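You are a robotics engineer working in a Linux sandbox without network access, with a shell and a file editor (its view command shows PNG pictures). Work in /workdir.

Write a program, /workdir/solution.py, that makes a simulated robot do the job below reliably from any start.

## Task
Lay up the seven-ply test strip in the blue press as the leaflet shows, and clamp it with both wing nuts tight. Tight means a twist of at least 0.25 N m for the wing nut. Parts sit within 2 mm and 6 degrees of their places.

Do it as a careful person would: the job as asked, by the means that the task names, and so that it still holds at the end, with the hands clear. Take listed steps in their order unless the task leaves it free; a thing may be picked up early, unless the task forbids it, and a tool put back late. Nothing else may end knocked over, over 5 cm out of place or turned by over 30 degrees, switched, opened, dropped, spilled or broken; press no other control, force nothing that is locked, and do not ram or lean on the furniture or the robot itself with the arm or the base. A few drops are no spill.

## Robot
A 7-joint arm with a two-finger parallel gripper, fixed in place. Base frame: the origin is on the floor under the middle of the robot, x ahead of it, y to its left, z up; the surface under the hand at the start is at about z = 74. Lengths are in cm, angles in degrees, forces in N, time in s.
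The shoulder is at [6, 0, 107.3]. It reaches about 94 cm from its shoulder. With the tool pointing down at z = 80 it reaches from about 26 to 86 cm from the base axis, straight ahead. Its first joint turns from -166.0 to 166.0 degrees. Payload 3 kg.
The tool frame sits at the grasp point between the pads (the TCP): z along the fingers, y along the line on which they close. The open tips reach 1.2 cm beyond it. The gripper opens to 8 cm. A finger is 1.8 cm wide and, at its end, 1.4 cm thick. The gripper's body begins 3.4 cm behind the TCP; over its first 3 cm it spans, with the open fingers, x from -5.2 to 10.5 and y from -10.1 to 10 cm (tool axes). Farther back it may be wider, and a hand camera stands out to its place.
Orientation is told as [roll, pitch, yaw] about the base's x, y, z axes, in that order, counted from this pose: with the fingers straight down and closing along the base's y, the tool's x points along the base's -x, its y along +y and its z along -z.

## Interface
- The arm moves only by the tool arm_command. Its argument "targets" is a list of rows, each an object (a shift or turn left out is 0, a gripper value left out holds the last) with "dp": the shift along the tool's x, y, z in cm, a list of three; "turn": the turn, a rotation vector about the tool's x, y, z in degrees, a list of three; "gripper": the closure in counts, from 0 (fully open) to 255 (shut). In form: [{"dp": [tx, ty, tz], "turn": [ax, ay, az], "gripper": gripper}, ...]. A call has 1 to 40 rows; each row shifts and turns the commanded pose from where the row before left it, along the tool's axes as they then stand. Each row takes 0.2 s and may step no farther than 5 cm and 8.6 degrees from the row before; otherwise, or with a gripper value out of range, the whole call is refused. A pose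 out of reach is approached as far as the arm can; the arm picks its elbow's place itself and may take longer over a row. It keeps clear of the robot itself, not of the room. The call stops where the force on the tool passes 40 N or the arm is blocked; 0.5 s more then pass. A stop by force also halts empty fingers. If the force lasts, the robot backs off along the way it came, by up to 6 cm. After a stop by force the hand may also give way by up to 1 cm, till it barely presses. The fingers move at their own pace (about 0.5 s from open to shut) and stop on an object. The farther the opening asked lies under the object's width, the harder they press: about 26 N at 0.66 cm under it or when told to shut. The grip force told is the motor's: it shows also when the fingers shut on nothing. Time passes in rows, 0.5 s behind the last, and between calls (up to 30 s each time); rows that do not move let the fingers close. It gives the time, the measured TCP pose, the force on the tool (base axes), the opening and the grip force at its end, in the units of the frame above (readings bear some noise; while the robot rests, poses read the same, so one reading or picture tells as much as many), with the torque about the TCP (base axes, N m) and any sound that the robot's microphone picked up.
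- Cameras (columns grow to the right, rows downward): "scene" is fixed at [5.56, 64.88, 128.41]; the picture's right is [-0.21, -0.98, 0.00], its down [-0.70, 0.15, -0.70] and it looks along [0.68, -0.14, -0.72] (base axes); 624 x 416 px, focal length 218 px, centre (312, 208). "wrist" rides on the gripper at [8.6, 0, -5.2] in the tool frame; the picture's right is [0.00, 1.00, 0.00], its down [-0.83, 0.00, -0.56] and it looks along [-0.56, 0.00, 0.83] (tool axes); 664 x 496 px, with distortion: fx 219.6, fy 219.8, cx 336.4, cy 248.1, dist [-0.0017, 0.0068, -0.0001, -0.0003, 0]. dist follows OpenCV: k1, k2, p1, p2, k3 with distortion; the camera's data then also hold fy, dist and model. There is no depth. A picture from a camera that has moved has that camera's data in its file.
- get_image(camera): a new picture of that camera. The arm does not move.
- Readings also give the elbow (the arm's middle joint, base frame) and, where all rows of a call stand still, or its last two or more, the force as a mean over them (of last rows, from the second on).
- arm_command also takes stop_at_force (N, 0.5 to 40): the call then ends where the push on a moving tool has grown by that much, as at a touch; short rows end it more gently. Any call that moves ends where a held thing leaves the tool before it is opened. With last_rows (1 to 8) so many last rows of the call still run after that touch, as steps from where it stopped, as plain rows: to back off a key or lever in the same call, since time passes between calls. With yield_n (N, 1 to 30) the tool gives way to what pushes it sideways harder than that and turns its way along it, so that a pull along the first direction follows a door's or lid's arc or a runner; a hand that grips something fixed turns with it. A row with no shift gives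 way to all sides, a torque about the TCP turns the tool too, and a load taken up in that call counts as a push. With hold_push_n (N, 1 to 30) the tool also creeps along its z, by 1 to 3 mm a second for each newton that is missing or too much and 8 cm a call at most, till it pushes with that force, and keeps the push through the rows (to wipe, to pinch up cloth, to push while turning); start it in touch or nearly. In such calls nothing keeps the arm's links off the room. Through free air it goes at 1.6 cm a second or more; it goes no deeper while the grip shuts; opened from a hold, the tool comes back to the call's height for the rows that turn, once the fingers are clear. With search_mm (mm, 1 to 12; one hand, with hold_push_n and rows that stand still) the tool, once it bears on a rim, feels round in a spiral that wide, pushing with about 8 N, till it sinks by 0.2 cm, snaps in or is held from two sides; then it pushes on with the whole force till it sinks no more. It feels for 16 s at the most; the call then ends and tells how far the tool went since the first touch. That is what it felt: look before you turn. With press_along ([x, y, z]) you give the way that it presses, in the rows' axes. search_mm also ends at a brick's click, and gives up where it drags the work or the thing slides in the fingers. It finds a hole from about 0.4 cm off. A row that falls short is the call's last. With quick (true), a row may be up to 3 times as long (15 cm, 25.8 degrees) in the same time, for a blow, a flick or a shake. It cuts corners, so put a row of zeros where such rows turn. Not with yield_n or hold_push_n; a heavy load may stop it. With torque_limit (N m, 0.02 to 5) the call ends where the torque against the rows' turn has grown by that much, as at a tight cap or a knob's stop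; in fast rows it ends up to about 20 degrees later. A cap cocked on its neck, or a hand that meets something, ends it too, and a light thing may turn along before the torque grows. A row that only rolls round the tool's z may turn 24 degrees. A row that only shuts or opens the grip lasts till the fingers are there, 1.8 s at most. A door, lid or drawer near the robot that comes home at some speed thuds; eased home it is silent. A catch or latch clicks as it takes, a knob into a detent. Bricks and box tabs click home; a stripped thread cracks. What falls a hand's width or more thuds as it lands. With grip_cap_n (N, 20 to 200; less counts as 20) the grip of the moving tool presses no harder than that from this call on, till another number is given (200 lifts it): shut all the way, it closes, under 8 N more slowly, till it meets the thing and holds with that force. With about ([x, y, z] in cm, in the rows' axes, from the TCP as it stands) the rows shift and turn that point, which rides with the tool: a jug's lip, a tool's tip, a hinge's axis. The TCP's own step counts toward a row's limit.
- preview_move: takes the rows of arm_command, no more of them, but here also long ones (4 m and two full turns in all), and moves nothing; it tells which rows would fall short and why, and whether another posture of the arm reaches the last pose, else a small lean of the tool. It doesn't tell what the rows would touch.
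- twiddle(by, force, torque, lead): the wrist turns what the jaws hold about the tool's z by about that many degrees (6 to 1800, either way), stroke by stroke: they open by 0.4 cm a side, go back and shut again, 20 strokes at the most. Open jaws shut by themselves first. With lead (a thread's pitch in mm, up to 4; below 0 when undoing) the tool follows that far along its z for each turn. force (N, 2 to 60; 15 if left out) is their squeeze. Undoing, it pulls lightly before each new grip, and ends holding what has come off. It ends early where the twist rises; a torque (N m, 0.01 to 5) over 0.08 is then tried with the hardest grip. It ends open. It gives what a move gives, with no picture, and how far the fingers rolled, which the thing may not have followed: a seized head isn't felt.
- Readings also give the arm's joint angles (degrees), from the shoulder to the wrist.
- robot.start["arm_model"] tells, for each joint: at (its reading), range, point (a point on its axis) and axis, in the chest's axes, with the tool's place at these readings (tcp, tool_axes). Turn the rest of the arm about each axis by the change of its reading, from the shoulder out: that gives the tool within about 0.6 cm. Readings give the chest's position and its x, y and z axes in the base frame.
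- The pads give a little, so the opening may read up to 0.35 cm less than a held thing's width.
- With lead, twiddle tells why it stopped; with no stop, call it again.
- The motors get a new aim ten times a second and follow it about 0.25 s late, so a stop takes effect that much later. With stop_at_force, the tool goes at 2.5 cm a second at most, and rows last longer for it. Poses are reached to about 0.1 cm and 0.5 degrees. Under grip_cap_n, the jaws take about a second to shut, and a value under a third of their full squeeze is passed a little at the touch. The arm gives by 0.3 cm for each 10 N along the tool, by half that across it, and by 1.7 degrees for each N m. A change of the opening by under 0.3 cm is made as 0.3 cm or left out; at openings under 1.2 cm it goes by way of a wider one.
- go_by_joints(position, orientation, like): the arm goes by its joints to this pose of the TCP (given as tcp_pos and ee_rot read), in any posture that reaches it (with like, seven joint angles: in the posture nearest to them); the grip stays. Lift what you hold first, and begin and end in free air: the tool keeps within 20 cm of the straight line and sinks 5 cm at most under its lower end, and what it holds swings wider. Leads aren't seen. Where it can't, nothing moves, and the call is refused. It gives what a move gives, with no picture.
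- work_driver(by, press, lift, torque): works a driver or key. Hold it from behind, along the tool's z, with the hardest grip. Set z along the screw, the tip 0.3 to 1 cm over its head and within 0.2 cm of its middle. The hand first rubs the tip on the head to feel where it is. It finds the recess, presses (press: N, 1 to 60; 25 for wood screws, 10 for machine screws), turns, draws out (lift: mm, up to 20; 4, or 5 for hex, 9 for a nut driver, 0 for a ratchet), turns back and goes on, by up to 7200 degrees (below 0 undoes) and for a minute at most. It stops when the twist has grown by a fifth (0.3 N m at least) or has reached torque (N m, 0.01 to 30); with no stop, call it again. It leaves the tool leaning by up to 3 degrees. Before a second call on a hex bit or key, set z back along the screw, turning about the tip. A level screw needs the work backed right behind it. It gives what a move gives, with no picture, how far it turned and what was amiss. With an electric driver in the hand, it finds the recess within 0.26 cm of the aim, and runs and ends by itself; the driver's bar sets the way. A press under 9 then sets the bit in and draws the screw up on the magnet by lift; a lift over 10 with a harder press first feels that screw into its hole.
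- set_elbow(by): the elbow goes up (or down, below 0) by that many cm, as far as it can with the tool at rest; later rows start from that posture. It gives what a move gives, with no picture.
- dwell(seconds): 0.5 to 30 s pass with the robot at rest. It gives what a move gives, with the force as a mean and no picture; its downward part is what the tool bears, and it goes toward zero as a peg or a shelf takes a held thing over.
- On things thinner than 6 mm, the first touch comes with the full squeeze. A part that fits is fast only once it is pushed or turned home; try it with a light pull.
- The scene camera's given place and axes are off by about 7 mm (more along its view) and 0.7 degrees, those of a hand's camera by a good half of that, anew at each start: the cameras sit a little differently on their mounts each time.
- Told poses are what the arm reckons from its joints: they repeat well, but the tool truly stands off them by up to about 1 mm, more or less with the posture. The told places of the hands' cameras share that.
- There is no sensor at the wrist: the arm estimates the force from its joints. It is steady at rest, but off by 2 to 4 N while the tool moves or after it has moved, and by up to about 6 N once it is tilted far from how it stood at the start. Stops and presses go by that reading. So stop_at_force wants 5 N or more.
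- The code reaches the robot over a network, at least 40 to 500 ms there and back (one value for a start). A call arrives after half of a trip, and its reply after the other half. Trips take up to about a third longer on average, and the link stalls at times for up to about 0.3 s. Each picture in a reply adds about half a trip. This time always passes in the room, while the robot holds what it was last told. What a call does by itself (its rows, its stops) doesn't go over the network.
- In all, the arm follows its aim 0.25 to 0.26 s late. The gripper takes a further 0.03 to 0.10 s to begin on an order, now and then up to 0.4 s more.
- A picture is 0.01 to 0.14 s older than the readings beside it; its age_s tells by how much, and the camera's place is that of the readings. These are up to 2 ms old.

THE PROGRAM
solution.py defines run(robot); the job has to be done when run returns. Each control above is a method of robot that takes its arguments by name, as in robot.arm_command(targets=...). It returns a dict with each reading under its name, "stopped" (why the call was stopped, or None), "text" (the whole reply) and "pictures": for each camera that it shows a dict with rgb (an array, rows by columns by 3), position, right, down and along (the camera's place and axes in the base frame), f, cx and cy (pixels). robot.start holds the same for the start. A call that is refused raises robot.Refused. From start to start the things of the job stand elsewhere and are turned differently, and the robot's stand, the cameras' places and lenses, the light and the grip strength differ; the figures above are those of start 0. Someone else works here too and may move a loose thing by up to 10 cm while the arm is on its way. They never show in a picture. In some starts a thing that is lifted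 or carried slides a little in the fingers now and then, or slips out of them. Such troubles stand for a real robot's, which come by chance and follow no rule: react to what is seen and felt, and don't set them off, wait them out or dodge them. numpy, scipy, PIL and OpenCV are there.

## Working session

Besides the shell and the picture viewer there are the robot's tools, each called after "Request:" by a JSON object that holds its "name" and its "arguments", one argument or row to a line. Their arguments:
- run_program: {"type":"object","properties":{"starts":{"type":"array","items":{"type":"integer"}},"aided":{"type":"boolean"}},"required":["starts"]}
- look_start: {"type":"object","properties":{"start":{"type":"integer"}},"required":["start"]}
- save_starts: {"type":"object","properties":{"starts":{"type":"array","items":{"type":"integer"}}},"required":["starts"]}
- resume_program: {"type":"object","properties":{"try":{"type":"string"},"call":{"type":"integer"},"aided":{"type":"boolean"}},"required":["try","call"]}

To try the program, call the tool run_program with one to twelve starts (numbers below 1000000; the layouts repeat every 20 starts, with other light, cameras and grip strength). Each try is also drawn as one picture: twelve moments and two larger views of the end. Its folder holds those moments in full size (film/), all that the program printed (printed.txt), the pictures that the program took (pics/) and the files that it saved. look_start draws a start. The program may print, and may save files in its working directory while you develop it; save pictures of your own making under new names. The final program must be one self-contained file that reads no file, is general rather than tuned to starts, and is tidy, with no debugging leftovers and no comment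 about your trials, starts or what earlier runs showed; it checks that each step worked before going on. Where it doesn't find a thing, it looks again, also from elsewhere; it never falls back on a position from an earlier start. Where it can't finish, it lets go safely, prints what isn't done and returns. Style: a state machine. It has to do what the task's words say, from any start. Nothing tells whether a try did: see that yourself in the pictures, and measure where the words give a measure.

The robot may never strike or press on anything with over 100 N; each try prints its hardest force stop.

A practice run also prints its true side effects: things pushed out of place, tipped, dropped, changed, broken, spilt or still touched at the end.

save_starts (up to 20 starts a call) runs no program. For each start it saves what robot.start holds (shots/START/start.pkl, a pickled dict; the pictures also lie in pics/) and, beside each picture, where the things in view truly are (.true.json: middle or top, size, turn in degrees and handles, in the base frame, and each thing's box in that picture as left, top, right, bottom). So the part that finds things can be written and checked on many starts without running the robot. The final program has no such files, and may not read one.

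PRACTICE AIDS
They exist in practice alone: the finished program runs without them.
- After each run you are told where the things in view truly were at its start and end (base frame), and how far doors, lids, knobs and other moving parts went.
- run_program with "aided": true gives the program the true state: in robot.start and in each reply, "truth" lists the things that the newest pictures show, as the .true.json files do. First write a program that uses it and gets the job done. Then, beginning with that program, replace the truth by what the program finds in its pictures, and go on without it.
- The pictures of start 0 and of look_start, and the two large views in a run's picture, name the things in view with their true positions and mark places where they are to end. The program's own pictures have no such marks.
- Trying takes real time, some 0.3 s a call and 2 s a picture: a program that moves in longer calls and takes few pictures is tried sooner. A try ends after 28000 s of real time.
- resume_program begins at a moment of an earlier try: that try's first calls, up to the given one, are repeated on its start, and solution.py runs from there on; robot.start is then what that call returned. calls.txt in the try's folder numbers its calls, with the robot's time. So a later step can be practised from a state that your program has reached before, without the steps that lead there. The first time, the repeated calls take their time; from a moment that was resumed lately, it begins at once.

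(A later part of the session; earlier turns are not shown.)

Request:
{"name": "run_program", "arguments": {
  "starts": [5,6,0,1]
}}

```text
start 5: the program ran to its end; ended at 544 s after 308 calls; force stops 0; side effects: press band is still touched; press band is still touched; picture: runs/011_start5/film.png
truly, at the start (base frame, cm): face veneer middle [41.6, -32.9, 75.9], turned -74.0 degrees; crossband middle [33.8, 57.6, 76.0], turned -91.0 degrees; crossband middle [34.1, 48.4, 76.0], turned -89.0 degrees; crossband middle [34.3, 39.2, 76.0], turned -90.0 degrees; core veneer middle [49.4, -30.4, 75.9], turned -72.0 degrees; crossband middle [42.1, 57.8, 76.0], turned -86.0 degrees; crossband middle [42.4, 48.6, 76.0], turned -88.0 degrees; crossband middle [42.6, 39.4, 76.0], turned -88.0 degrees; core veneer middle [65.1, -25.7, 75.9], turned -73.0 degrees; crossband middle [50.4, 58.0, 76.0], turned -91.0 degrees; crossband middle [50.7, 48.8, 76.0], turned -90.0 degrees; crossband middle [50.9, 39.6, 76.0], turned -87.0 degrees; face veneer middle [57.2, -27.8, 75.9], turned -73.0 degrees; pressure plate middle [34.0, 3.0, 74.5], turned -98.0 degrees; clamp beam middle [43.3, 8.5, 75.5], turned -88.0 degrees; thick washer middle [62.4, 58.7, 75.8], turned -93.0 degrees
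truly, at the end (base frame, cm): crossband middle [33.8, 57.6, 76.0], turned -91.0 degrees; core veneer middle [53.5, 9.1, 76.6], turned -90.0 degrees; crossband middle [42.1, 57.8, 76.0], turned -86.0 degrees; crossband middle [53.6, 15.7, 76.9], turned -90.0 degrees; crossband middle [50.4, 58.0, 76.0], turned -91.0 degrees; crossband middle [50.7, 48.8, 76.0], turned -90.0 degrees; crossband middle [53.5, 16.1, 77.5], turned -90.0 degrees; pressure plate middle [34.0, 3.0, 74.5], turned -98.0 degrees; clamp beam middle [43.3, 8.5, 75.5], turned -88.0 degrees; thick washer middle [62.4, 58.7, 75.8], turned -93.0 degrees; thick washer middle [62.1, 53.0, 75.8], turned -93.0 degrees; wing nut middle [64.5, 18.9, 75.0], turned -160.0 degrees; wing nut middle [74.7, 37.5, 75.0], turned -75.0 degrees; leaflet middle [83.7, 9.9, 87.3], turned -99.0 degrees; nut board middle [61.9, 48.8, 74.8], turned -93.0 degrees; wide stick board middle [42.4, 48.6, 74.9], turned -88.0 degrees
Not done: crossband 1 of ply 4, crossband 2 of ply 4, crossband 3 of ply 4, core veneer of ply 5, crossband 1 of ply 6, crossband 2 of ply 6, crossband 3 of ply 6, face veneer of ply 7, pressure plate, clamp beam, washer 1, washer 2, wing nut 1, wing nut 2.
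laid 5 t 543.8 ['the crossband 2 of ply 2 does not lie right', 'the crossband 1 of ply 4 does not lie right', 'the crossband is not where it was', 'the crossband 1 of ply 4 does not go in', 'the crossband 1 of ply 4 does not go in', 'the crossband 1 of ply 4 does not go in', 'the move was stopped: the held thing left the tool; the comm', 'the crossband 1 of ply 4 does not go in', 'the crossband 1 of ply 4 does not go in', 'the crossband 1 of ply 4 does not go in', 'the crossband 1 of ply 4 does not go in', 'the crossband 1 of ply 4 does not go in']

start 6: the program ran to its end; ended at 534 s after 315 calls; force stops 0; side effects: press band is still touched; press band is still touched; picture: runs/011_start6/film.png
truly, at the start (base frame, cm): face veneer middle [58.2, 3.5, 75.9], turned -71.0 degrees; crossband middle [-1.4, 59.3, 76.0], turned -52.0 degrees; crossband middle [4.7, 52.4, 76.0], turned -49.0 degrees; crossband middle [10.7, 45.4, 76.0], turned -50.0 degrees; core veneer middle [65.9, 6.4, 75.9], turned -69.0 degrees; crossband middle [4.9, 64.7, 76.0], turned -47.0 degrees; crossband middle [10.9, 57.8, 76.0], turned -49.0 degrees; crossband middle [17.0, 50.8, 76.0], turned -49.0 degrees; core veneer middle [81.3, 12.0, 75.9], turned -70.0 degrees; crossband middle [11.2, 70.2, 76.0], turned -52.0 degrees; crossband middle [17.2, 63.2, 76.0], turned -51.0 degrees; crossband middle [23.2, 56.3, 76.0], turned -47.0 degrees; face veneer middle [73.5, 9.4, 75.9], turned -70.0 degrees; pressure plate middle [27.8, 27.4, 74.5], turned -48.0 degrees; clamp beam middle [39.9, 27.4, 75.5], turned -40.0 degrees; thick washer middle [25.8, 74.9, 75.8], turned -48.0 degrees
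truly, at the end (base frame, cm): crossband middle [40.9, 41.9, 77.5], turned -45.0 degrees; core veneer middle [45.6, 37.2, 76.6], turned -45.0 degrees; crossband middle [4.9, 64.7, 76.0], turned -47.0 degrees; crossband middle [40.9, 41.8, 76.9], turned -45.0 degrees; core veneer middle [81.3, 12.0, 75.9], turned -70.0 degrees; crossband middle [11.2, 70.2, 76.0], turned -52.0 degrees; crossband middle [17.2, 63.2, 76.0], turned -51.0 degrees; crossband middle [23.2, 56.3, 76.0], turned -47.0 degrees; face veneer middle [73.5, 9.4, 75.9], turned -70.0 degrees; pressure plate middle [27.8, 27.4, 74.5], turned -48.0 degrees; clamp beam middle [39.9, 27.4, 75.5], turned -40.0 degrees; thick washer middle [25.8, 74.9, 75.8], turned -48.0 degrees; thick washer middle [29.6, 70.5, 75.8], turned -48.0 degrees; wing nut middle [36.7, 61.1, 75.8], turned -155.0 degrees; wing nut middle [57.6, 37.8, 75.0], turned -34.0 degrees; nut board middle [32.4, 67.4, 74.8], turned -48.0 degrees
Not done: crossband 1 of ply 4, crossband 2 of ply 4, crossband 3 of ply 4, core veneer of ply 5, crossband 1 of ply 6, crossband 2 of ply 6, crossband 3 of ply 6, face veneer of ply 7, pressure plate, clamp beam, washer 1, washer 2, wing nut 1, wing nut 2.
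laid 5 t 533.7 ['the crossband 1 of ply 2 does not lie right', 'the crossband 2 of ply 2 does not lie right', 'the crossband 1 of ply 4 does not lie right', 'the crossband 1 of ply 4 does not go in', 'the crossband 1 of ply 4 does not go in', 'the crossband 1 of ply 4 does not go in', 'the crossband 1 of ply 4 does not go in', 'the crossband 1 of ply 4 does not go in', 'the crossband 1 of ply 4 does not go in', 'the crossband 1 of ply 4 does not go in', 'the crossband 1 of ply 4 does not go in', 'the crossband 1 of ply 4 does not go in', 'the crossband 1 of ply 4 does not go in']

start 0: the program ran to its end; ended at 321 s after 215 calls; force stops 0; side effects: press ply is still touched; press band is still touched; press band is still touched; picture: runs/011_start0/film.png
truly, at the start (base frame, cm): face veneer middle [66.5, -4.2, 75.9], turned -51.0 degrees; crossband middle [10.2, 50.8, 76.0], turned -43.0 degrees; crossband middle [17.2, 44.8, 76.0], turned -41.0 degrees; crossband middle [24.2, 38.8, 76.0], turned -42.0 degrees; core veneer middle [72.7, 1.2, 75.9], turned -49.0 degrees; crossband middle [15.7, 57.1, 76.0], turned -38.0 degrees; crossband middle [22.6, 51.1, 76.0], turned -40.0 degrees; crossband middle [29.6, 45.0, 76.0], turned -41.0 degrees; core veneer middle [85.3, 11.7, 75.9], turned -50.0 degrees; crossband middle [21.1, 63.4, 76.0], turned -43.0 degrees; crossband middle [28.1, 57.3, 76.0], turned -42.0 degrees; crossband middle [35.0, 51.3, 76.0], turned -39.0 degrees; face veneer middle [78.8, 6.6, 75.9], turned -50.0 degrees; pressure plate middle [42.3, 21.0, 74.5], turned -39.0 degrees; clamp beam middle [45.4, 28.3, 75.5], turned -45.0 degrees; thick washer middle [28.2, 73.4, 75.8], turned -33.0 degrees
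truly, at the end (base frame, cm): face veneer middle [64.9, 24.8, 82.7], turned 134.0 degrees; crossband middle [61.2, 28.6, 79.8], turned 135.0 degrees; crossband middle [62.3, 29.9, 78.5], turned 130.0 degrees; crossband middle [67.1, 26.7, 82.7], turned 130.0 degrees; core veneer middle [72.7, 1.2, 75.9], turned -49.0 degrees; crossband middle [15.7, 57.1, 76.0], turned -38.0 degrees; crossband middle [22.6, 51.1, 76.0], turned -40.0 degrees; crossband middle [29.6, 45.0, 76.0], turned -41.0 degrees; crossband middle [21.1, 63.4, 76.0], turned -43.0 degrees; crossband middle [28.1, 57.3, 76.0], turned -42.0 degrees; crossband middle [35.0, 51.3, 76.0], turned -39.0 degrees; pressure plate middle [42.3, 21.0, 74.5], turned -39.0 degrees; clamp beam middle [45.4, 28.3, 75.5], turned -45.0 degrees; thick washer middle [28.2, 73.4, 75.8], turned -33.0 degrees; thick washer middle [33.0, 70.3, 75.8], turned -33.0 degrees; wing nut middle [44.5, 65.4, 75.8], turned -9.0 degrees
Not done: crossband 3 of ply 2, core veneer of ply 3, crossband 1 of ply 4, crossband 2 of ply 4, crossband 3 of ply 4, core veneer of ply 5, crossband 1 of ply 6, crossband 2 of ply 6, crossband 3 of ply 6, face veneer of ply 7, pressure plate, clamp beam, washer 1, washer 2, wing nut 1, wing nut 2.
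laid 3 t 321.1 ['the crossband 3 of ply 2 does not go in', 'the crossband 3 of ply 2 does not go in', 'the crossband 3 of ply 2 does not go in', 'the crossband 3 of ply 2 does not go in', 'the crossband 3 of ply 2 does not go in', 'the crossband 3 of ply 2 does not lie right', 'the crossband 3 of ply 2 does not go in', 'the crossband 3 of ply 2 does not go in', 'the crossband 3 of ply 2 does not go in', 'the crossband 3 of ply 2 does not go in', 'the crossband 3 of ply 2 does not go in']

start 1: the program ran to its end; ended at 624 s after 367 calls; force stops 0; side effects: press band is still touched; press band is still touched; picture: runs/011_start1/film.png
truly, at the start (base frame, cm): face veneer middle [66.9, -2.8, 75.9], turned -34.0 degrees; crossband middle [6.1, 58.8, 76.0], turned -52.0 degrees; crossband middle [12.0, 51.8, 76.0], turned -50.0 degrees; crossband middle [18.0, 44.8, 76.0], turned -51.0 degrees; core veneer middle [71.3, 4.1, 75.9], turned -32.0 degrees; crossband middle [12.4, 64.2, 76.0], turned -47.0 degrees; crossband middle [18.3, 57.2, 76.0], turned -49.0 degrees; crossband middle [24.3, 50.2, 76.0], turned -49.0 degrees; core veneer middle [80.3, 17.8, 75.9], turned -33.0 degrees; crossband middle [18.7, 69.6, 76.0], turned -52.0 degrees; crossband middle [24.7, 62.6, 76.0], turned -51.0 degrees; crossband middle [30.6, 55.6, 76.0], turned -48.0 degrees; face veneer middle [75.6, 11.1, 75.9], turned -33.0 degrees; pressure plate middle [40.2, 23.2, 74.5], turned -44.0 degrees; clamp beam middle [45.9, 29.2, 75.5], turned -50.0 degrees; thick washer middle [25.3, 76.9, 75.8], turned -44.0 degrees
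truly, at the end (base frame, cm): crossband middle [47.9, 41.9, 76.9], turned -45.0 degrees; core veneer middle [52.7, 37.2, 76.6], turned -45.0 degrees; crossband middle [12.4, 64.2, 76.0], turned -47.0 degrees; crossband middle [53.0, 36.8, 76.9], turned -45.0 degrees; core veneer middle [80.3, 17.8, 75.9], turned -33.0 degrees; crossband middle [18.7, 69.6, 76.0], turned -52.0 degrees; crossband middle [24.7, 62.6, 76.0], turned -51.0 degrees; crossband middle [53.0, 36.9, 77.6], turned -45.0 degrees; face veneer middle [75.6, 11.1, 75.9], turned -33.0 degrees; pressure plate middle [40.2, 23.2, 74.5], turned -44.0 degrees; clamp beam middle [45.9, 29.2, 75.5], turned -50.0 degrees; thick washer middle [25.3, 76.9, 75.8], turned -44.0 degrees; thick washer middle [29.5, 72.9, 75.8], turned -44.0 degrees; wing nut middle [37.9, 50.4, 75.3], turned -11.0 degrees; wing nut middle [65.3, 38.7, 75.0], turned 168.0 degrees; leaflet middle [74.7, 50.5, 87.3], turned -46.0 degrees
Not done: crossband 2 of ply 4, crossband 3 of ply 4, core veneer of ply 5, crossband 1 of ply 6, crossband 2 of ply 6, crossband 3 of ply 6, face veneer of ply 7, pressure plate, clamp beam, washer 1, washer 2, wing nut 1, wing nut 2.
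laid 6 t 624.0 ['the crossband 2 of ply 2 does not lie right', 'the crossband 2 of ply 2 does not go in', 'the crossband 2 of ply 2 does not lie right', 'the crossband 2 of ply 4 does not lie right', 'the crossband 2 of ply 4 does not go in', 'the crossband 2 of ply 4 does not go in', 'the crossband 2 of ply 4 does not go in', 'the crossband 2 of ply 4 does not go in', 'the crossband 2 of ply 4 does not go in', 'the crossband 2 of ply 4 does not go in', 'the crossband 2 of ply 4 does not go in', 'the crossband 2 of ply 4 does not go in', 'the crossband 2 of ply 4 does not go in', 'the crossband 2 of ply 4 does not go in']
```

```bash
cd /workdir; for s in 5 6 0 1; do echo "--- $s"; grep -E "^  (seat|press|placed|let go|butted|TROUBLE|in hand)" runs/011_start$s/log.txt | cut -c1-150 | head -24; done
```

```text
--- 5
  seat [ 0.14  0.16  0.19 -0.36 -0.06 -0.23] press [53.44  9.09 75.61  0.03  0.03 90.14] [(240, 0.9), (310, 0.95), (240, 0.9), (383, 0.9), (0, 0)]
  press [53.43  9.09 75.61  0.05  0.06 90.13] [(180, 0.88), (208, 0.94), (180, 0.89), (248, 0.87), (0, 0)]
  in hand [-0.02  0.07 -0.01 -0.15  0.16  0.15] 0.99 [(15, 1.0), (27, 1.0), (0, 0), (23, 0.96), (0, 0)]
  let go [-0.01  0.    0.78  0.2  -0.16 -0.04]
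  placed face veneer of ply 1 [-0.02 -0.04  0.15 -0.09 -0.43  0.01] [(15, 0.93), (40, 0.9), (15, 1.0), (40, 0.95), (0, 0)]
  in hand [-0.07 -0.11 -0.08  0.27 -0.56 -0.71] 0.96 [(15, 0.87), (4, 1.0), (15, 1.0), (3, 1.0), (0, 0)]
  let go [ 6.78 -0.01  1.12 -0.   -0.26 -0.08]
  butted [ 6.87 -0.    1.01 -0.1   0.34 -0.08]
  placed crossband 1 of ply 2 [-0.17 -0.1   0.1  -0.08  0.73 -0.28] [(15, 0.87), (21, 0.81), (0, 0), (21, 0.95), (0, 0)]
  in hand [-0.08 -0.09 -0.04  0.44  0.12 -0.84] 0.84 [(15, 0.6), (4, 1.0), (15, 0.93), (3, 1.0), (0, 0)]
  let go [-0.35 -0.02  1.09  0.    0.22 -0.22]
  butted [-0.37 -0.    1.    0.   -0.08 -0.12]
  placed crossband 2 of ply 2 [-0.37 -0.08  0.11 -0.03  0.97 -0.07] [(15, 1.0), (21, 0.86), (0, 0), (21, 1.0), (0, 0)]
  TROUBLE the crossband 2 of ply 2 does not lie right
  in hand [-0.05 -0.1   0.05 -0.01 -0.07 -0.21] 1.0 [(15, 1.0), (5, 1.0), (15, 1.0), (5, 1.0), (0, 0)]
  let go [-0.34 -0.03  0.82 -0.1  -0.07 -0.1 ]
  butted [ 0.13  0.01  0.81 -0.    0.03 -0.2 ]
  placed crossband 2 of ply 2 [ 0.06 -0.07  0.16 -0.04 -0.44 -0.09] [(15, 0.53), (21, 0.9), (0, 0), (21, 1.0), (0, 0)]
  in hand [-0.02  0.05  0.05  0.21 -0.03 -0.03] 0.85 [(15, 1.0), (4, 1.0), (15, 0.4), (5, 1.0), (0, 0)]
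  let go [  -7.03   -0.03    1.03    0.27    0.16 -179.9 ]
  placed crossband 3 of ply 2 [-0.01  0.06  0.13  0.11 -0.09  0.21] [(15, 0.73), (21, 0.86), (0, 0), (21, 0.71), (0, 0)]
  in hand [-0.04  0.06  0.37 -0.05  3.76  0.08] 0.98 [(15, 1.0), (30, 0.97), (15, 1.0), (28, 0.96), (0, 0)]
  in hand [ 0.01  0.05  0.01 -0.05  0.05  0.09] 0.98 [(15, 1.0), (30, 0.97), (15, 1.0), (28, 0.96), (0, 0)]
  let go [ 0.03 -0.03  1.16 -0.    0.19 -0.07]
--- 6
  seat [-0.57 -0.04  0.37 -0.2   0.21  0.45] press [ 45.62  37.12  75.65   0.03  -0.03 135.07] [(240, 0.93), (251, 0.97), (240, 0.88), (378, 0.91), (0
  press [ 45.62  37.12  75.65   0.03  -0.03 135.08] [(180, 0.92), (207, 0.97), (180, 0.85), (247, 0.93), (0, 0)]
  in hand [-0.01 -0.01 -0.08 -0.06  0.06  0.11] 0.99 [(0, 0), (24, 0.96), (15, 1.0), (21, 1.0), (0, 0)]
  let go [-0.01  0.01  0.82  0.1  -0.14  0.06]
  placed face veneer of ply 1 [-0.03 -0.01  0.15  0.15 -0.06  0.04] [(15, 1.0), (40, 0.95), (15, 0.6), (40, 0.97), (0, 0)]
  in hand [-0.12 -0.04 -0.01  0.29 -0.3  -0.44] 0.89 [(15, 0.93), (5, 1.0), (15, 0.73), (3, 1.0), (0, 0)]
  let go [ 6.7  -0.08  1.15  0.2   0.1   0.01]
  butted [ 7.18 -0.05  1.15  0.2   0.1  -0.09]
  placed crossband 1 of ply 2 [-0.32 -0.07  0.06  0.22  0.91 -0.31] [(15, 0.67), (21, 0.9), (0, 0), (21, 0.95), (0, 0)]
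  TROUBLE the crossband 1 of ply 2 does not lie right
  in hand [ 0.03 -0.01  0.02  0.23  0.01 -0.11] 0.93 [(15, 0.93), (5, 1.0), (15, 0.8), (4, 1.0), (0, 0)]
  let go [-0.44 -0.03  1.11  0.2   0.11  0.11]
  butted [-0.41 -0.01  0.94  0.2   0.21 -0.09]
  placed crossband 2 of ply 2 [-0.32  0.    0.08  0.04  0.83 -0.09] [(15, 1.0), (21, 0.9), (0, 0), (21, 1.0), (0, 0)]
  TROUBLE the crossband 2 of ply 2 does not lie right
  in hand [-0.07  0.01  0.01 -0.   -0.09  0.11] 0.93 [(15, 1.0), (5, 1.0), (15, 0.73), (5, 1.0), (0, 0)]
  let go [-0.4  -0.02  0.89 -0.   -0.09 -0.11]
  butted [ 0.1  -0.02  0.88  0.    0.01 -0.21]
  placed crossband 2 of ply 2 [ 0.01 -0.04  0.15  0.14 -0.13 -0.12] [(15, 0.93), (21, 0.9), (0, 0), (21, 0.95), (0, 0)]
  in hand [ 0.05  0.    0.04  0.45 -1.94 -0.48] 0.78 [(15, 1.0), (5, 0.2), (15, 0.93), (4, 1.0), (0, 0)]
  let go [  -7.     -0.01    1.14    0.25    0.16 -179.94]
  placed crossband 3 of ply 2 [ 0.04  0.02  0.12  0.12 -0.09 -0.16] [(15, 0.87), (21, 0.95), (0, 0), (21, 0.9), (0, 0)]
  in hand [ 0.05 -0.06  0.03  0.13  0.25 -0.1 ] 0.96 [(0, 0), (25, 0.88), (15, 1.0), (22, 1.0), (0, 0)]
  let go [ 0.02 -0.04  1.35 -0.1   0.25 -0.09]
--- 0
  seat [-0.13  0.1   0.17  0.16  0.22  0.1 ] press [ 56.17  33.6   75.66   0.06  -0.03 135.02] [(240, 0.88), (208, 0.97), (240, 0.89), (376, 0.85), (0
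  press [ 56.17  33.59  75.66   0.09  -0.03 135.01] [(180, 0.86), (208, 0.97), (180, 0.87), (248, 0.88), (0, 0)]
  in hand [-0.09 -0.01  0.26  0.06  1.72 -0.1 ] 1.0 [(0, 0), (28, 1.0), (15, 1.0), (28, 1.0), (0, 0)]
  in hand [ 0.1   0.   -0.02  0.03  0.07 -0.13] 1.0 [(0, 0), (28, 1.0), (15, 1.0), (28, 1.0), (0, 0)]
  let go [-0.   -0.01  0.54 -0.    0.19  0.05]
  placed face veneer of ply 1 [ 0.04 -0.01  0.16  0.   -0.02  0.22] [(15, 1.0), (40, 0.95), (15, 1.0), (40, 0.97), (0, 0)]
  in hand [-0.03  0.02  0.04  0.21  0.12 -0.12] 0.88 [(15, 0.93), (4, 1.0), (15, 0.6), (4, 1.0), (0, 0)]
  let go [ 6.73 -0.07  1.1   0.    0.02 -0.08]
  butted [ 6.73  0.03  1.02 -0.1   0.22 -0.28]
  placed crossband 1 of ply 2 [-0.2   0.01  0.06  0.    0.51 -0.19] [(15, 0.87), (21, 0.81), (0, 0), (21, 1.0), (0, 0)]
  in hand [-0.05  0.    0.09 -0.07  0.16  0.06] 0.95 [(15, 1.0), (4, 1.0), (15, 0.8), (4, 1.0), (0, 0)]
  let go [-0.42 -0.02  1.03 -0.    0.16 -0.03]
  butted [-0.38  0.03  0.99  0.    0.36 -0.13]
  placed crossband 2 of ply 2 [-0.18  0.04  0.09  0.06  0.32 -0.17] [(15, 0.93), (21, 0.9), (0, 0), (21, 1.0), (0, 0)]
  in hand [ 0.08 -0.02  0.25 -0.07 -0.25  0.12] 1.0 [(15, 1.0), (5, 1.0), (15, 1.0), (5, 1.0), (0, 0)]
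  in hand [ 0.04 -0.03  0.01 -0.06 -0.14  0.11] 1.0 [(15, 1.0), (5, 1.0), (15, 1.0), (5, 1.0), (0, 0)]
  let go [ -7.11  -0.03   1.02  -0.33   0.16 179.95]
  TROUBLE the crossband 3 of ply 2 does not go in
  in hand [-0.06 -0.02  0.01 -0.    2.58 -0.09] 1.0 [(15, 1.0), (5, 1.0), (15, 1.0), (5, 1.0), (0, 0)]
  let go [ -7.11  -0.06   1.08  -0.78   0.   179.95]
  TROUBLE the crossband 3 of ply 2 does not go in
  in hand [-0.01 -0.03 -0.01 -0.11  0.35  0.13] 0.98 [(15, 1.0), (5, 1.0), (15, 0.93), (5, 1.0), (0, 0)]
  let go [ -7.1   -0.07   1.02  -0.23  -0.16 179.85]
  TROUBLE the crossband 3 of ply 2 does not go in
--- 1
  seat [ 0.13  0.23 -0.38  0.07 -0.04 -0.41] press [ 52.68  37.17  75.66  -0.02  -0.03 134.96] [(240, 0.75), (208, 0.97), (240, 0.88), (378, 0.89), (0
  press [ 52.68  37.17  75.67  -0.04  -0.04 134.95] [(180, 0.77), (208, 0.97), (180, 0.86), (248, 0.92), (0, 0)]
  in hand [ 0.02 -0.   -0.01 -0.02 -0.09 -0.  ] 1.0 [(15, 1.0), (26, 1.0), (0, 0), (25, 1.0), (0, 0)]
  let go [ 0.04 -0.06  0.84 -0.1   0.09 -0.01]
  placed face veneer of ply 1 [ 0.03 -0.05  0.15  0.04  0.06  0.09] [(15, 0.87), (40, 0.95), (15, 1.0), (40, 0.97), (0, 0)]
  in hand [-0.06 -0.05 -0.05  0.15  0.09 -0.31] 0.9 [(15, 0.6), (4, 1.0), (15, 1.0), (4, 1.0), (0, 0)]
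  let go [ 6.73 -0.01  1.2  -0.    0.09 -0.09]
  butted [ 6.8   0.    0.98 -0.    0.09 -0.09]
  placed crossband 1 of ply 2 [-0.2  -0.01  0.08 -0.06  0.59 -0.21] [(15, 0.93), (21, 0.86), (0, 0), (21, 1.0), (0, 0)]
  in hand [-0.05 -0.01  0.    0.05  0.49 -0.06] 0.74 [(15, 0.67), (4, 1.0), (15, 0.53), (4, 0.75), (0, 0)]
  let go [-0.42 -0.04  1.1   0.    0.29  0.1 ]
  butted [-0.43  0.02  0.96  0.    0.29  0.1 ]
  placed crossband 2 of ply 2 [-0.38  0.02  0.07 -0.06  0.82 -0.01] [(15, 1.0), (21, 0.9), (0, 0), (21, 0.95), (0, 0)]
  TROUBLE the crossband 2 of ply 2 does not lie right
  in hand [ 0.14 -0.   -0.1   0.04 -0.95 -0.06] 0.93 [(15, 1.0), (5, 1.0), (15, 0.93), (5, 0.8), (0, 0)]
  let go [-0.38 -0.04  1.07 -0.   -0.45  0.19]
  TROUBLE the crossband 2 of ply 2 does not go in
  in hand [ 0.29 -0.   -0.02  0.04 -4.98 -0.07] 0.8 [(15, 0.87), (6, 1.0), (15, 0.33), (6, 1.0), (0, 0)]
  in hand [-0.52 -0.03  0.07  0.05  2.38 -0.09] 0.7 [(15, 0.47), (5, 1.0), (15, 0.33), (5, 1.0), (0, 0)]
  in hand [ 0.06 -0.01  0.    0.03  0.17 -0.06] 0.78 [(15, 0.87), (5, 1.0), (15, 0.27), (5, 1.0), (0, 0)]
  let go [-0.42 -0.06  0.95 -0.   -0.18  0.09]
  butted [-0.32  0.01  0.8  -0.   -0.18 -0.01]
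  placed crossband 2 of ply 2 [-0.32  0.03  0.08 -0.04  0.62 -0.01] [(15, 1.0), (21, 0.9), (0, 0), (21, 0.95), (0, 0)]
  TROUBLE the crossband 2 of ply 2 does not lie right
```

```bash
cd /workdir && awk '/== lay \[2 laid/{c++} c==1' runs/011_start5/log.txt | cut -c1-190 | grep -v "view" | head -60
```

```text
== lay [2 laid] after call 69 t=138 cpu=41
   #70 arm t=140 p=[53.45, 8.62, 80.6] r=[0.2, 0.2, 90.0] F=[-0.7, 0.4, 0.2] T=[-0.07, -0.19, 0.01] w=5.09 g=37  joints allow a turn about the tool's z of: [240.0, -170.0]
   #71 arm t=142 p=[53.46, 8.67, 77.28] r=[0.2, 0.1, 90.0] F=[-2.8, -0.5, 2.6] T=[0.17, -0.4, 0.14] w=5.09 g=37  joints allow a turn about the tool's z of: [240.0, -170.0]
  let go [-0.35 -0.02  1.09  0.    0.22 -0.22]
== butt [2 laid] after call 71 t=142 cpu=41
   #72 arm t=144 p=[53.46, 8.64, 77.19] r=[0.1, -0.2, 90.0] F=[-2.1, 0.7, 0.4] T=[0.0, -0.42, 0.1] w=5.59 g=0  mean force: [-2.15, 0.6, 0.86] | joints allow a turn about the tool's z of: [24
   #73 arm t=145 p=[53.44, 8.64, 77.19] r=[0.2, -0.2, 90.1] F=[-1.8, 0.5, 0.7] T=[0.07, -0.39, 0.02] w=5.12 g=37  mean force: [-1.94, 0.55, 0.85] | joints allow a turn about the tool's z of:
   #74 arm t=147 p=[53.44, 8.65, 77.19] r=[0.2, -0.2, 90.1] F=[-1.3, -0.7, 0.5] T=[0.11, -0.35, 0.03] w=5.12 g=37 STOP stopped in row 5: the force on the tool changed by as much as was asked
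  butted [-0.37 -0.    1.    0.   -0.08 -0.12]
== release [2 laid] after call 74 t=147 cpu=41
   #75 arm t=148 p=[53.45, 8.65, 77.19] r=[0.2, -0.2, 90.1] F=[-1.2, 0.5, 0.4] T=[0.1, -0.35, 0.02] w=6.21 g=0  mean force: [-1.16, 0.25, 0.44] | joints allow a turn about the tool's z of: [
   #76 arm t=150 p=[53.39, 8.67, 87.54] r=[0.2, -0.2, 90.1] F=[-0.5, 1.0, 0.8] T=[-0.06, -0.14, -0.07] w=6.21 g=0  joints allow a turn about the tool's z of: [200.0, -130.0]
== inspect [2 laid] after call 76 t=150 cpu=41
   #77 pic
  placed crossband 2 of ply 2 [-0.37 -0.08  0.11 -0.03  0.97 -0.07] [(15, 1.0), (21, 0.86), (0, 0), (21, 1.0), (0, 0)]
  TROUBLE the crossband 2 of ply 2 does not lie right
== recover [2 laid] after call 77 t=150 cpu=41
   #78 dwe t=151 p=[53.42, 8.68, 87.57] r=[0.2, -0.1, 90.1] F=[-0.5, 1.2, 0.9] T=[-0.06, -0.13, -0.07] w=6.21 g=0  mean force: [-0.56, 1.26, 0.76]
== search [2 laid] after call 78 t=151 cpu=41
   #79 arm t=152 p=[53.42, 8.68, 87.57] r=[0.2, -0.1, 90.1] F=[-0.6, 1.2, 0.8] T=[-0.06, -0.13, -0.06] w=8.00 g=0  mean force: [-0.55, 1.25, 0.75] | joints allow a turn about the tool's z of
   #80 go_ t=154 p=[53.5, 8.73, 92.02] r=[0.0, -0.1, 100.6] F=[-1.4, 0.4, -0.4] T=[0.0, -0.3, -0.14] w=8.00 g=0  
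   #81 pic
   #82 go_ t=157 p=[53.5, 8.69, 92.03] r=[-0.2, -0.2, 10.3] F=[-1.7, -0.7, 0.3] T=[0.08, -0.33, -0.07] w=8.00 g=0  
   #83 pic
   #84 go_ t=160 p=[53.5, 8.74, 92.03] r=[0.2, 0.0, -79.7] F=[-0.6, -1.3, -0.2] T=[0.25, -0.27, 0.09] w=8.00 g=0  
   #85 pic
  spot crossband 0.93 0.89 [53.52  8.68 76.39 -0.47 -0.9  90.1 ]
  spot crossband 0.91 0.89 [53.52  8.68 76.39 -0.46 -0.9  90.11]
  spot crossband 0.89 0.89 [53.52  8.68 76.39 -0.49 -0.93 90.1 ]
  spot crossband 0.86 0.91 [53.52  8.68 76.39 -0.6  -0.94 90.09]
  spot crossband 0.85 0.41 [ 53.54  17.07  75.96 -14.33   5.44  87.46]
  spot crossband 0.78 0.86 [53.48 15.95 76.43 -1.85  0.13 90.11]
  spot crossband 0.71 0.89 [53.52  8.68 76.39 -0.46 -0.89 90.11]
  spot crossband 0.69 0.89 [53.52  8.68 76.39 -0.49 -0.88 90.1 ]
== choose [2 laid] after call 85 t=160 cpu=48
  grip crossband 1.56 (array([53.51,  8.68, 77.25, -0.6 , -0.94, 90.09]), 6.6)
== approach [2 laid] after call 85 t=160 cpu=48
   #86 go_ t=172 p=[53.53, 8.69, 87.62] r=[-0.9, -0.1, 90.3] F=[-0.3, 0.2, 0.5] T=[0.02, -0.15, 0.17] w=8.00 g=0  
   #87 arm t=173 p=[53.53, 8.69, 87.63] r=[-0.9, -0.1, 90.2] F=[-0.5, 0.1, 0.5] T=[0.01, -0.17, 0.18] w=6.60 g=0  mean force: [-0.54, 0.05, 0.52] | joints allow a turn about the tool's z of:
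   #88 pic
  locate [53.53  8.59 76.51 -0.58 -0.93 89.99] 0.9365079365079364 [(15, 1.0), (21, 0.86), (0, 0), (21, 0.95), (0, 0)]
   #89 arm t=175 p=[53.54, 8.61, 80.92] r=[0.1, 0.1, 89.7] F=[-0.7, 0.6, 1.2] T=[0.01, -0.18, 0.05] w=6.60 g=0  joints allow a turn about the tool's z of: [240.0, -170.0]
   #90 pic
  locate [53.55  8.64 76.48 -0.18  0.34 90.13] 0.9365079365079364 [(30, 1.0), (42, 0.86), (0, 0), (42, 0.95), (0, 0)]
== grasp [2 laid] after call 90 t=175 cpu=48
   #91 arm t=177 p=[53.61, 8.66, 77.33] r=[0.2, 0.1, 90.3] F=[-0.3, 0.4, 0.8] T=[-0.14, -0.19, 0.17] w=6.60 g=0  joints allow a turn about the tool's z of: [240.0, -170.0]
   #92 arm t=179 p=[53.48, 8.64, 77.32] r=[0.3, 0.1, 90.3] F=[-4.8, -0.2, 1.5] T=[-0.09, -0.34, 0.05] w=5.08 g=37  mean force: [-4.12, 0.02, 1.44] | joints allow a turn about the tool's z of
   #93 arm t=181 p=[53.57, 8.62, 87.62] r=[0.0, 0.1, 90.2] F=[-1.2, 0.7, -0.6] T=[-0.1, -0.34, -0.15] w=5.08 g=36  joints allow a turn about the tool's z of: [200.0, -130.0]
== carry [2 laid] after call 93 t=181 cpu=48
   #94 go_ t=182 p=[53.49, 9.14, 87.64] r=[0.0, 0.1, 90.2] F=[-1.5, 1.3, -0.1] T=[-0.1, -0.39, -0.08] w=5.08 g=37  
   #95 pic
  in hand [-0.05 -0.1   0.05 -0.01 -0.07 -0.21] 1.0 [(15, 1.0), (5, 1.0), (15, 1.0), (5, 1.0), (0, 0)]
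```

```bash
cd /workdir && awk '/== choose \[4 laid/{c++} c>=1' runs/011_start5/log.txt | cut -c1-170 | grep -v "view" | head -24; echo; awk '/== choose \[0 laid/{c++} c>=1' runs/011_start0/log.txt | cut -c1-170 | grep -v "view" | head -24;  for s in 5 6 0 1; do grep -h "locate" runs/011_start$s/log.txt | cut -c1-62 | head -12; done
```

```text
== choose [4 laid] after call 118 t=216 cpu=49
  grip core veneer 0.14 (array([ 49.09, -28.97,  76.8 ,  -0.04,   0.07, -72.32]), 6.6)
== approach [4 laid] after call 118 t=216 cpu=50
   #119 go_ t=220 p=[49.09, -29.01, 87.63] r=[-0.1, 0.1, -72.3] F=[-0.6, 1.1, 0.3] T=[-0.12, -0.12, -0.02] w=6.19 g=0  
   #120 arm t=221 p=[49.1, -28.98, 87.64] r=[-0.1, 0.1, -72.3] F=[-0.7, 0.9, 0.3] T=[-0.11, -0.13, -0.01] w=6.59 g=0  mean force: [-0.71, 1.03, 0.22] | joints allow a tur
   #121 pic
  locate [ 49.46 -30.2   76.09   0.28  -0.11 107.67] 1.0 [(15, 1.0), (40, 1.0), (15, 1.0), (40, 1.0), (0, 0)]
   #122 arm t=222 p=[49.1, -28.92, 80.31] r=[-0.1, 0.1, -72.3] F=[-1.1, -0.9, -0.2] T=[0.08, -0.23, 0.04] w=6.59 g=0  joints allow a turn about the tool's z of: [120.0, -
   #123 pic
  locate [ 49.44 -30.23  76.04   0.49   0.28 107.66] 1.0 [(30, 1.0), (80, 1.0), (30, 1.0), (80, 1.0), (0, 0)]
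== grasp [4 laid] after call 123 t=222 cpu=50
   #124 arm t=225 p=[49.09, -28.97, 76.75] r=[0.0, 0.1, -72.3] F=[-1.6, 1.0, -0.8] T=[0.0, -0.36, 0.21] w=6.59 g=0  joints allow a turn about the tool's z of: [120.0, -29
   #125 arm t=226 p=[49.08, -28.97, 76.75] r=[0.0, 0.1, -72.3] F=[-1.6, 1.1, -0.9] T=[-0.02, -0.36, 0.21] w=5.08 g=37  mean force: [-1.59, 1.08, -0.95] | joints allow a t
   #126 arm t=228 p=[49.05, -28.96, 87.65] r=[-0.1, 0.1, -72.3] F=[-1.1, -0.2, -0.3] T=[0.11, -0.37, -0.09] w=5.08 g=37  joints allow a turn about the tool's z of: [120.0
== carry [4 laid] after call 126 t=228 cpu=50
   #127 go_ t=231 p=[53.41, 10.41, 87.6] r=[0.2, 0.1, -89.5] F=[-2.2, -0.9, 0.0] T=[0.11, -0.44, 0.02] w=5.08 g=37  
   #128 pic
  in hand [-0.04  0.06  0.37 -0.05  3.76  0.08] 0.98 [(15, 1.0), (30, 0.97), (15, 1.0), (28, 0.96), (0, 0)]
   #129 go_ t=232 p=[53.42, 10.41, 87.59] r=[-0.1, -3.5, -89.9] F=[-2.3, -0.7, -0.7] T=[0.08, -0.4, -0.05] w=5.08 g=37  
   #130 pic
  in hand [ 0.01  0.05  0.01 -0.05  0.05  0.09] 0.98 [(15, 1.0), (30, 0.97), (15, 1.0), (28, 0.96), (0, 0)]
== lay [4 laid] after call 130 t=232 cpu=50
   #131 arm t=234 p=[53.48, 10.48, 80.87] r=[0.0, -3.5, -89.9] F=[0.3, -1.4, 0.7] T=[0.15, -0.15, 0.05] w=5.08 g=37  joints allow a turn about the tool's z of: [60.0, -36
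   #132 arm t=236 p=[53.46, 10.49, 77.84] r=[0.0, -3.9, -89.9] F=[-0.4, 0.8, 1.1] T=[-0.05, -0.26, 0.14] w=5.08 g=37  joints allow a turn about the tool's z of: [60.0, -3

== choose [0 laid] after call 25 t=46 cpu=39
  grip face veneer 0.15 (array([ 67.24,  -5.16,  76.76,   0.02,  -0.01, 129.35]), 6.6)
== approach [0 laid] after call 25 t=46 cpu=39
   #26 go_ t=71 p=[67.21, -5.09, 87.58] r=[-0.1, 0.0, 129.5] F=[-0.1, -0.6, -1.3] T=[0.12, -0.06, 0.0] w=8.00 g=0  
   #27 arm t=73 p=[67.21, -5.15, 87.59] r=[-0.1, 0.0, 129.6] F=[0.9, -0.4, 1.1] T=[0.1, 0.05, -0.04] w=6.60 g=0  mean force: [-0.02, -0.71, -0.95] | joints allow a turn a
   #28 pic
  locate [ 66.44  -4.22  76.1   -0.1    0.05 129.37] 1.0 [(15, 1.0), (40, 1.0), (15, 1.0), (40, 1.0), (0, 0)]
   #29 arm t=74 p=[67.25, -5.25, 80.36] r=[-0.1, 0.0, 129.5] F=[-0.7, 0.4, 0.6] T=[0.02, 0.04, 0.04] w=6.60 g=0  joints allow a turn about the tool's z of: [290.0, -110.0
   #30 pic
  locate [ 66.43  -4.21  76.07   0.12   0.28 129.37] 1.0 [(30, 1.0), (80, 1.0), (30, 1.0), (80, 1.0), (0, 0)]
== grasp [0 laid] after call 30 t=74 cpu=39
   #31 arm t=76 p=[67.23, -5.22, 76.73] r=[-0.1, 0.0, 129.5] F=[0.5, 2.8, 1.4] T=[-0.22, 0.13, 0.23] w=6.60 g=0  joints allow a turn about the tool's z of: [290.0, -110.0
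   #32 arm t=78 p=[67.23, -5.22, 76.74] r=[-0.1, 0.0, 129.5] F=[0.3, 2.7, 1.0] T=[-0.22, 0.12, 0.23] w=5.10 g=27  mean force: [0.25, 2.77, 1.03] | joints allow a turn abo
   #33 arm t=80 p=[67.19, -5.18, 87.64] r=[0.0, 0.0, 129.5] F=[-0.2, -0.8, -2.0] T=[0.06, -0.07, -0.05] w=5.09 g=26  joints allow a turn about the tool's z of: [290.0, -1
== carry [0 laid] after call 33 t=80 cpu=39
   #34 go_ t=82 p=[57.04, 32.72, 87.61] r=[-0.2, -0.1, 135.4] F=[-0.4, 0.0, -0.1] T=[-0.04, 0.11, 0.13] w=5.09 g=26  
   #35 pic
  in hand [-0.09 -0.01  0.26  0.06  1.72 -0.1 ] 1.0 [(0, 0), (28, 1.0), (15, 1.0), (28, 1.0), (0, 0)]
   #36 go_ t=83 p=[57.15, 32.66, 87.55] r=[-0.2, -1.7, 134.9] F=[-1.2, -0.5, -0.8] T=[0.01, 0.05, 0.03] w=5.09 g=26  
   #37 pic
  in hand [ 0.1   0.   -0.02  0.03  0.07 -0.13] 1.0 [(0, 0), (28, 1.0), (15, 1.0), (28, 1.0), (0, 0)]
== lay [0 laid] after call 37 t=83 cpu=39
   #38 arm t=84 p=[57.12, 32.64, 80.63] r=[-0.3, -1.6, 134.9] F=[0.2, 0.6, 1.0] T=[-0.08, 0.18, 0.23] w=5.09 g=26  joints allow a turn about the tool's z of: [260.0, -140
   #39 arm t=85 p=[57.1, 32.66, 80.64] r=[-0.2, -1.6, 135.2] F=[-2.4, 0.1, 0.1] T=[0.0, -0.05, 0.24] w=5.09 g=26  joints allow a turn about the tool's z of: [260.0, -140.
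  locate [ 41.63 -32.7   76.09   0.26  -0.14 106.19] 1.0 [(15,
  locate [ 41.65 -32.72  76.06   0.1   -0.47 106.19] 1.0 [(30,
  locate [34.3  39.03 76.27 -0.    0.01 90.56] 1.0 [(15, 1.0),
  locate [34.28 39.1  76.17  0.03  0.04 90.55] 1.0 [(30, 1.0),
  locate [42.56 39.29 76.3  -0.01  0.02 91.8 ] 1.0 [(15, 1.0),
  locate [42.58 39.38 76.17 -0.65 -0.05 91.72] 1.0 [(30, 1.0),
  locate [53.53  8.59 76.51 -0.58 -0.93 89.99] 0.9365079365079
  locate [53.55  8.64 76.48 -0.18  0.34 90.13] 0.9365079365079
  locate [34.01 48.23 76.27  0.02 -0.   91.58] 1.0 [(15, 1.0),
  locate [34.03 48.31 76.15 -0.37  0.11 91.53] 1.0 [(30, 1.0),
  locate [ 49.46 -30.2   76.09   0.28  -0.11 107.67] 1.0 [(15,
  locate [ 49.44 -30.23  76.04   0.49   0.28 107.66] 1.0 [(30,
  locate [ 58.22   3.44  76.11  -0.01  -0.04 109.54] 0.9833333
  locate [ 58.23   3.45  76.08  -0.06  -0.24 109.53] 0.9916666
  locate [ 10.74  45.36  76.2   -0.     0.02 129.79] 1.0 [(15,
  locate [ 10.74  45.37  76.18   0.03  -0.06 129.79] 1.0 [(30,
  locate [  4.68  52.33  76.22   0.01   0.02 130.87] 1.0 [(15,
  locate [  4.65  52.36  76.16  -0.22   0.2  130.89] 1.0 [(30,
  locate [ 45.97  36.82  76.48  -0.06   0.33 134.98] 0.9523809
  locate [ 45.99  36.78  76.51   0.5   -0.15 134.97] 0.9206349
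  locate [ 17.    50.78  76.22  -0.01   0.04 131.1 ] 1.0 [(15,
  locate [ 16.97  50.81  76.16   0.03   0.07 131.12] 1.0 [(30,
  locate [ 65.88   6.4   76.12  -0.06  -0.09 111.07] 1.0 [(15,
  locate [ 65.89   6.41  76.1   -0.08  -0.23 111.08] 1.0 [(30,
  locate [ 66.44  -4.22  76.1   -0.1    0.05 129.37] 1.0 [(15,
  locate [ 66.43  -4.21  76.07   0.12   0.28 129.37] 1.0 [(30,
  locate [ 24.18  38.76  76.2    0.     0.01 138.06] 1.0 [(15,
  locate [ 24.14  38.79  76.14  -0.13   0.36 138.03] 1.0 [(30,
  locate [ 17.22  44.77  76.21   0.    -0.   139.14] 1.0 [(15,
  locate [ 17.21  44.8   76.17  -0.3   -0.64 139.08] 1.0 [(30,
  locate [ 10.29  50.81  76.22  -0.     0.01 136.77] 1.0 [(15,
  locate [ 10.21  50.84  76.13  -0.36   0.74 136.86] 1.0 [(30,
  locate [ 10.13  50.9   76.21  -0.     0.01 136.87] 1.0 [(15,
  locate [ 10.12  50.91  76.13  -0.08   0.11 136.9 ] 1.0 [(30,
  locate [ 60.72  29.08  76.65   3.6   -2.24 135.24] 0.9523809
  locate [ 60.72  29.08  76.63   3.49  -2.9  135.16] 0.8158730
  locate [ 66.86  -2.79  76.14  -0.    -0.01 146.11] 1.0 [(15,
  locate [ 66.86  -2.8   76.1    0.05   0.21 146.14] 1.0 [(30,
  locate [ 18.    44.82  76.22   0.     0.04 129.22] 1.0 [(15,
  locate [ 17.98  44.86  76.16  -0.68  -0.11 129.26] 1.0 [(30,
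  locate [ 12.04  51.85  76.23  -0.    -0.01 130.39] 1.0 [(15,
  locate [ 12.02  51.88  76.18  -0.72  -0.17 130.35] 1.0 [(30,
  locate [ 53.03  36.79  76.51  -0.22  -0.78 134.98] 0.9682539
  locate [ 53.03  36.81  76.48  -0.61  -0.32 134.94] 0.9206349
  locate [ 52.4   37.37  76.5   -0.24  -0.75 135.14] 0.7968253
  locate [ 52.35  37.48  76.49   1.19   3.16 135.16] 0.8888888
  locate [ 24.33  50.21  76.24  -0.02   0.02 130.6 ] 1.0 [(15,
  locate [ 24.32  50.24  76.19  -0.32   0.04 130.59] 1.0 [(30,
```

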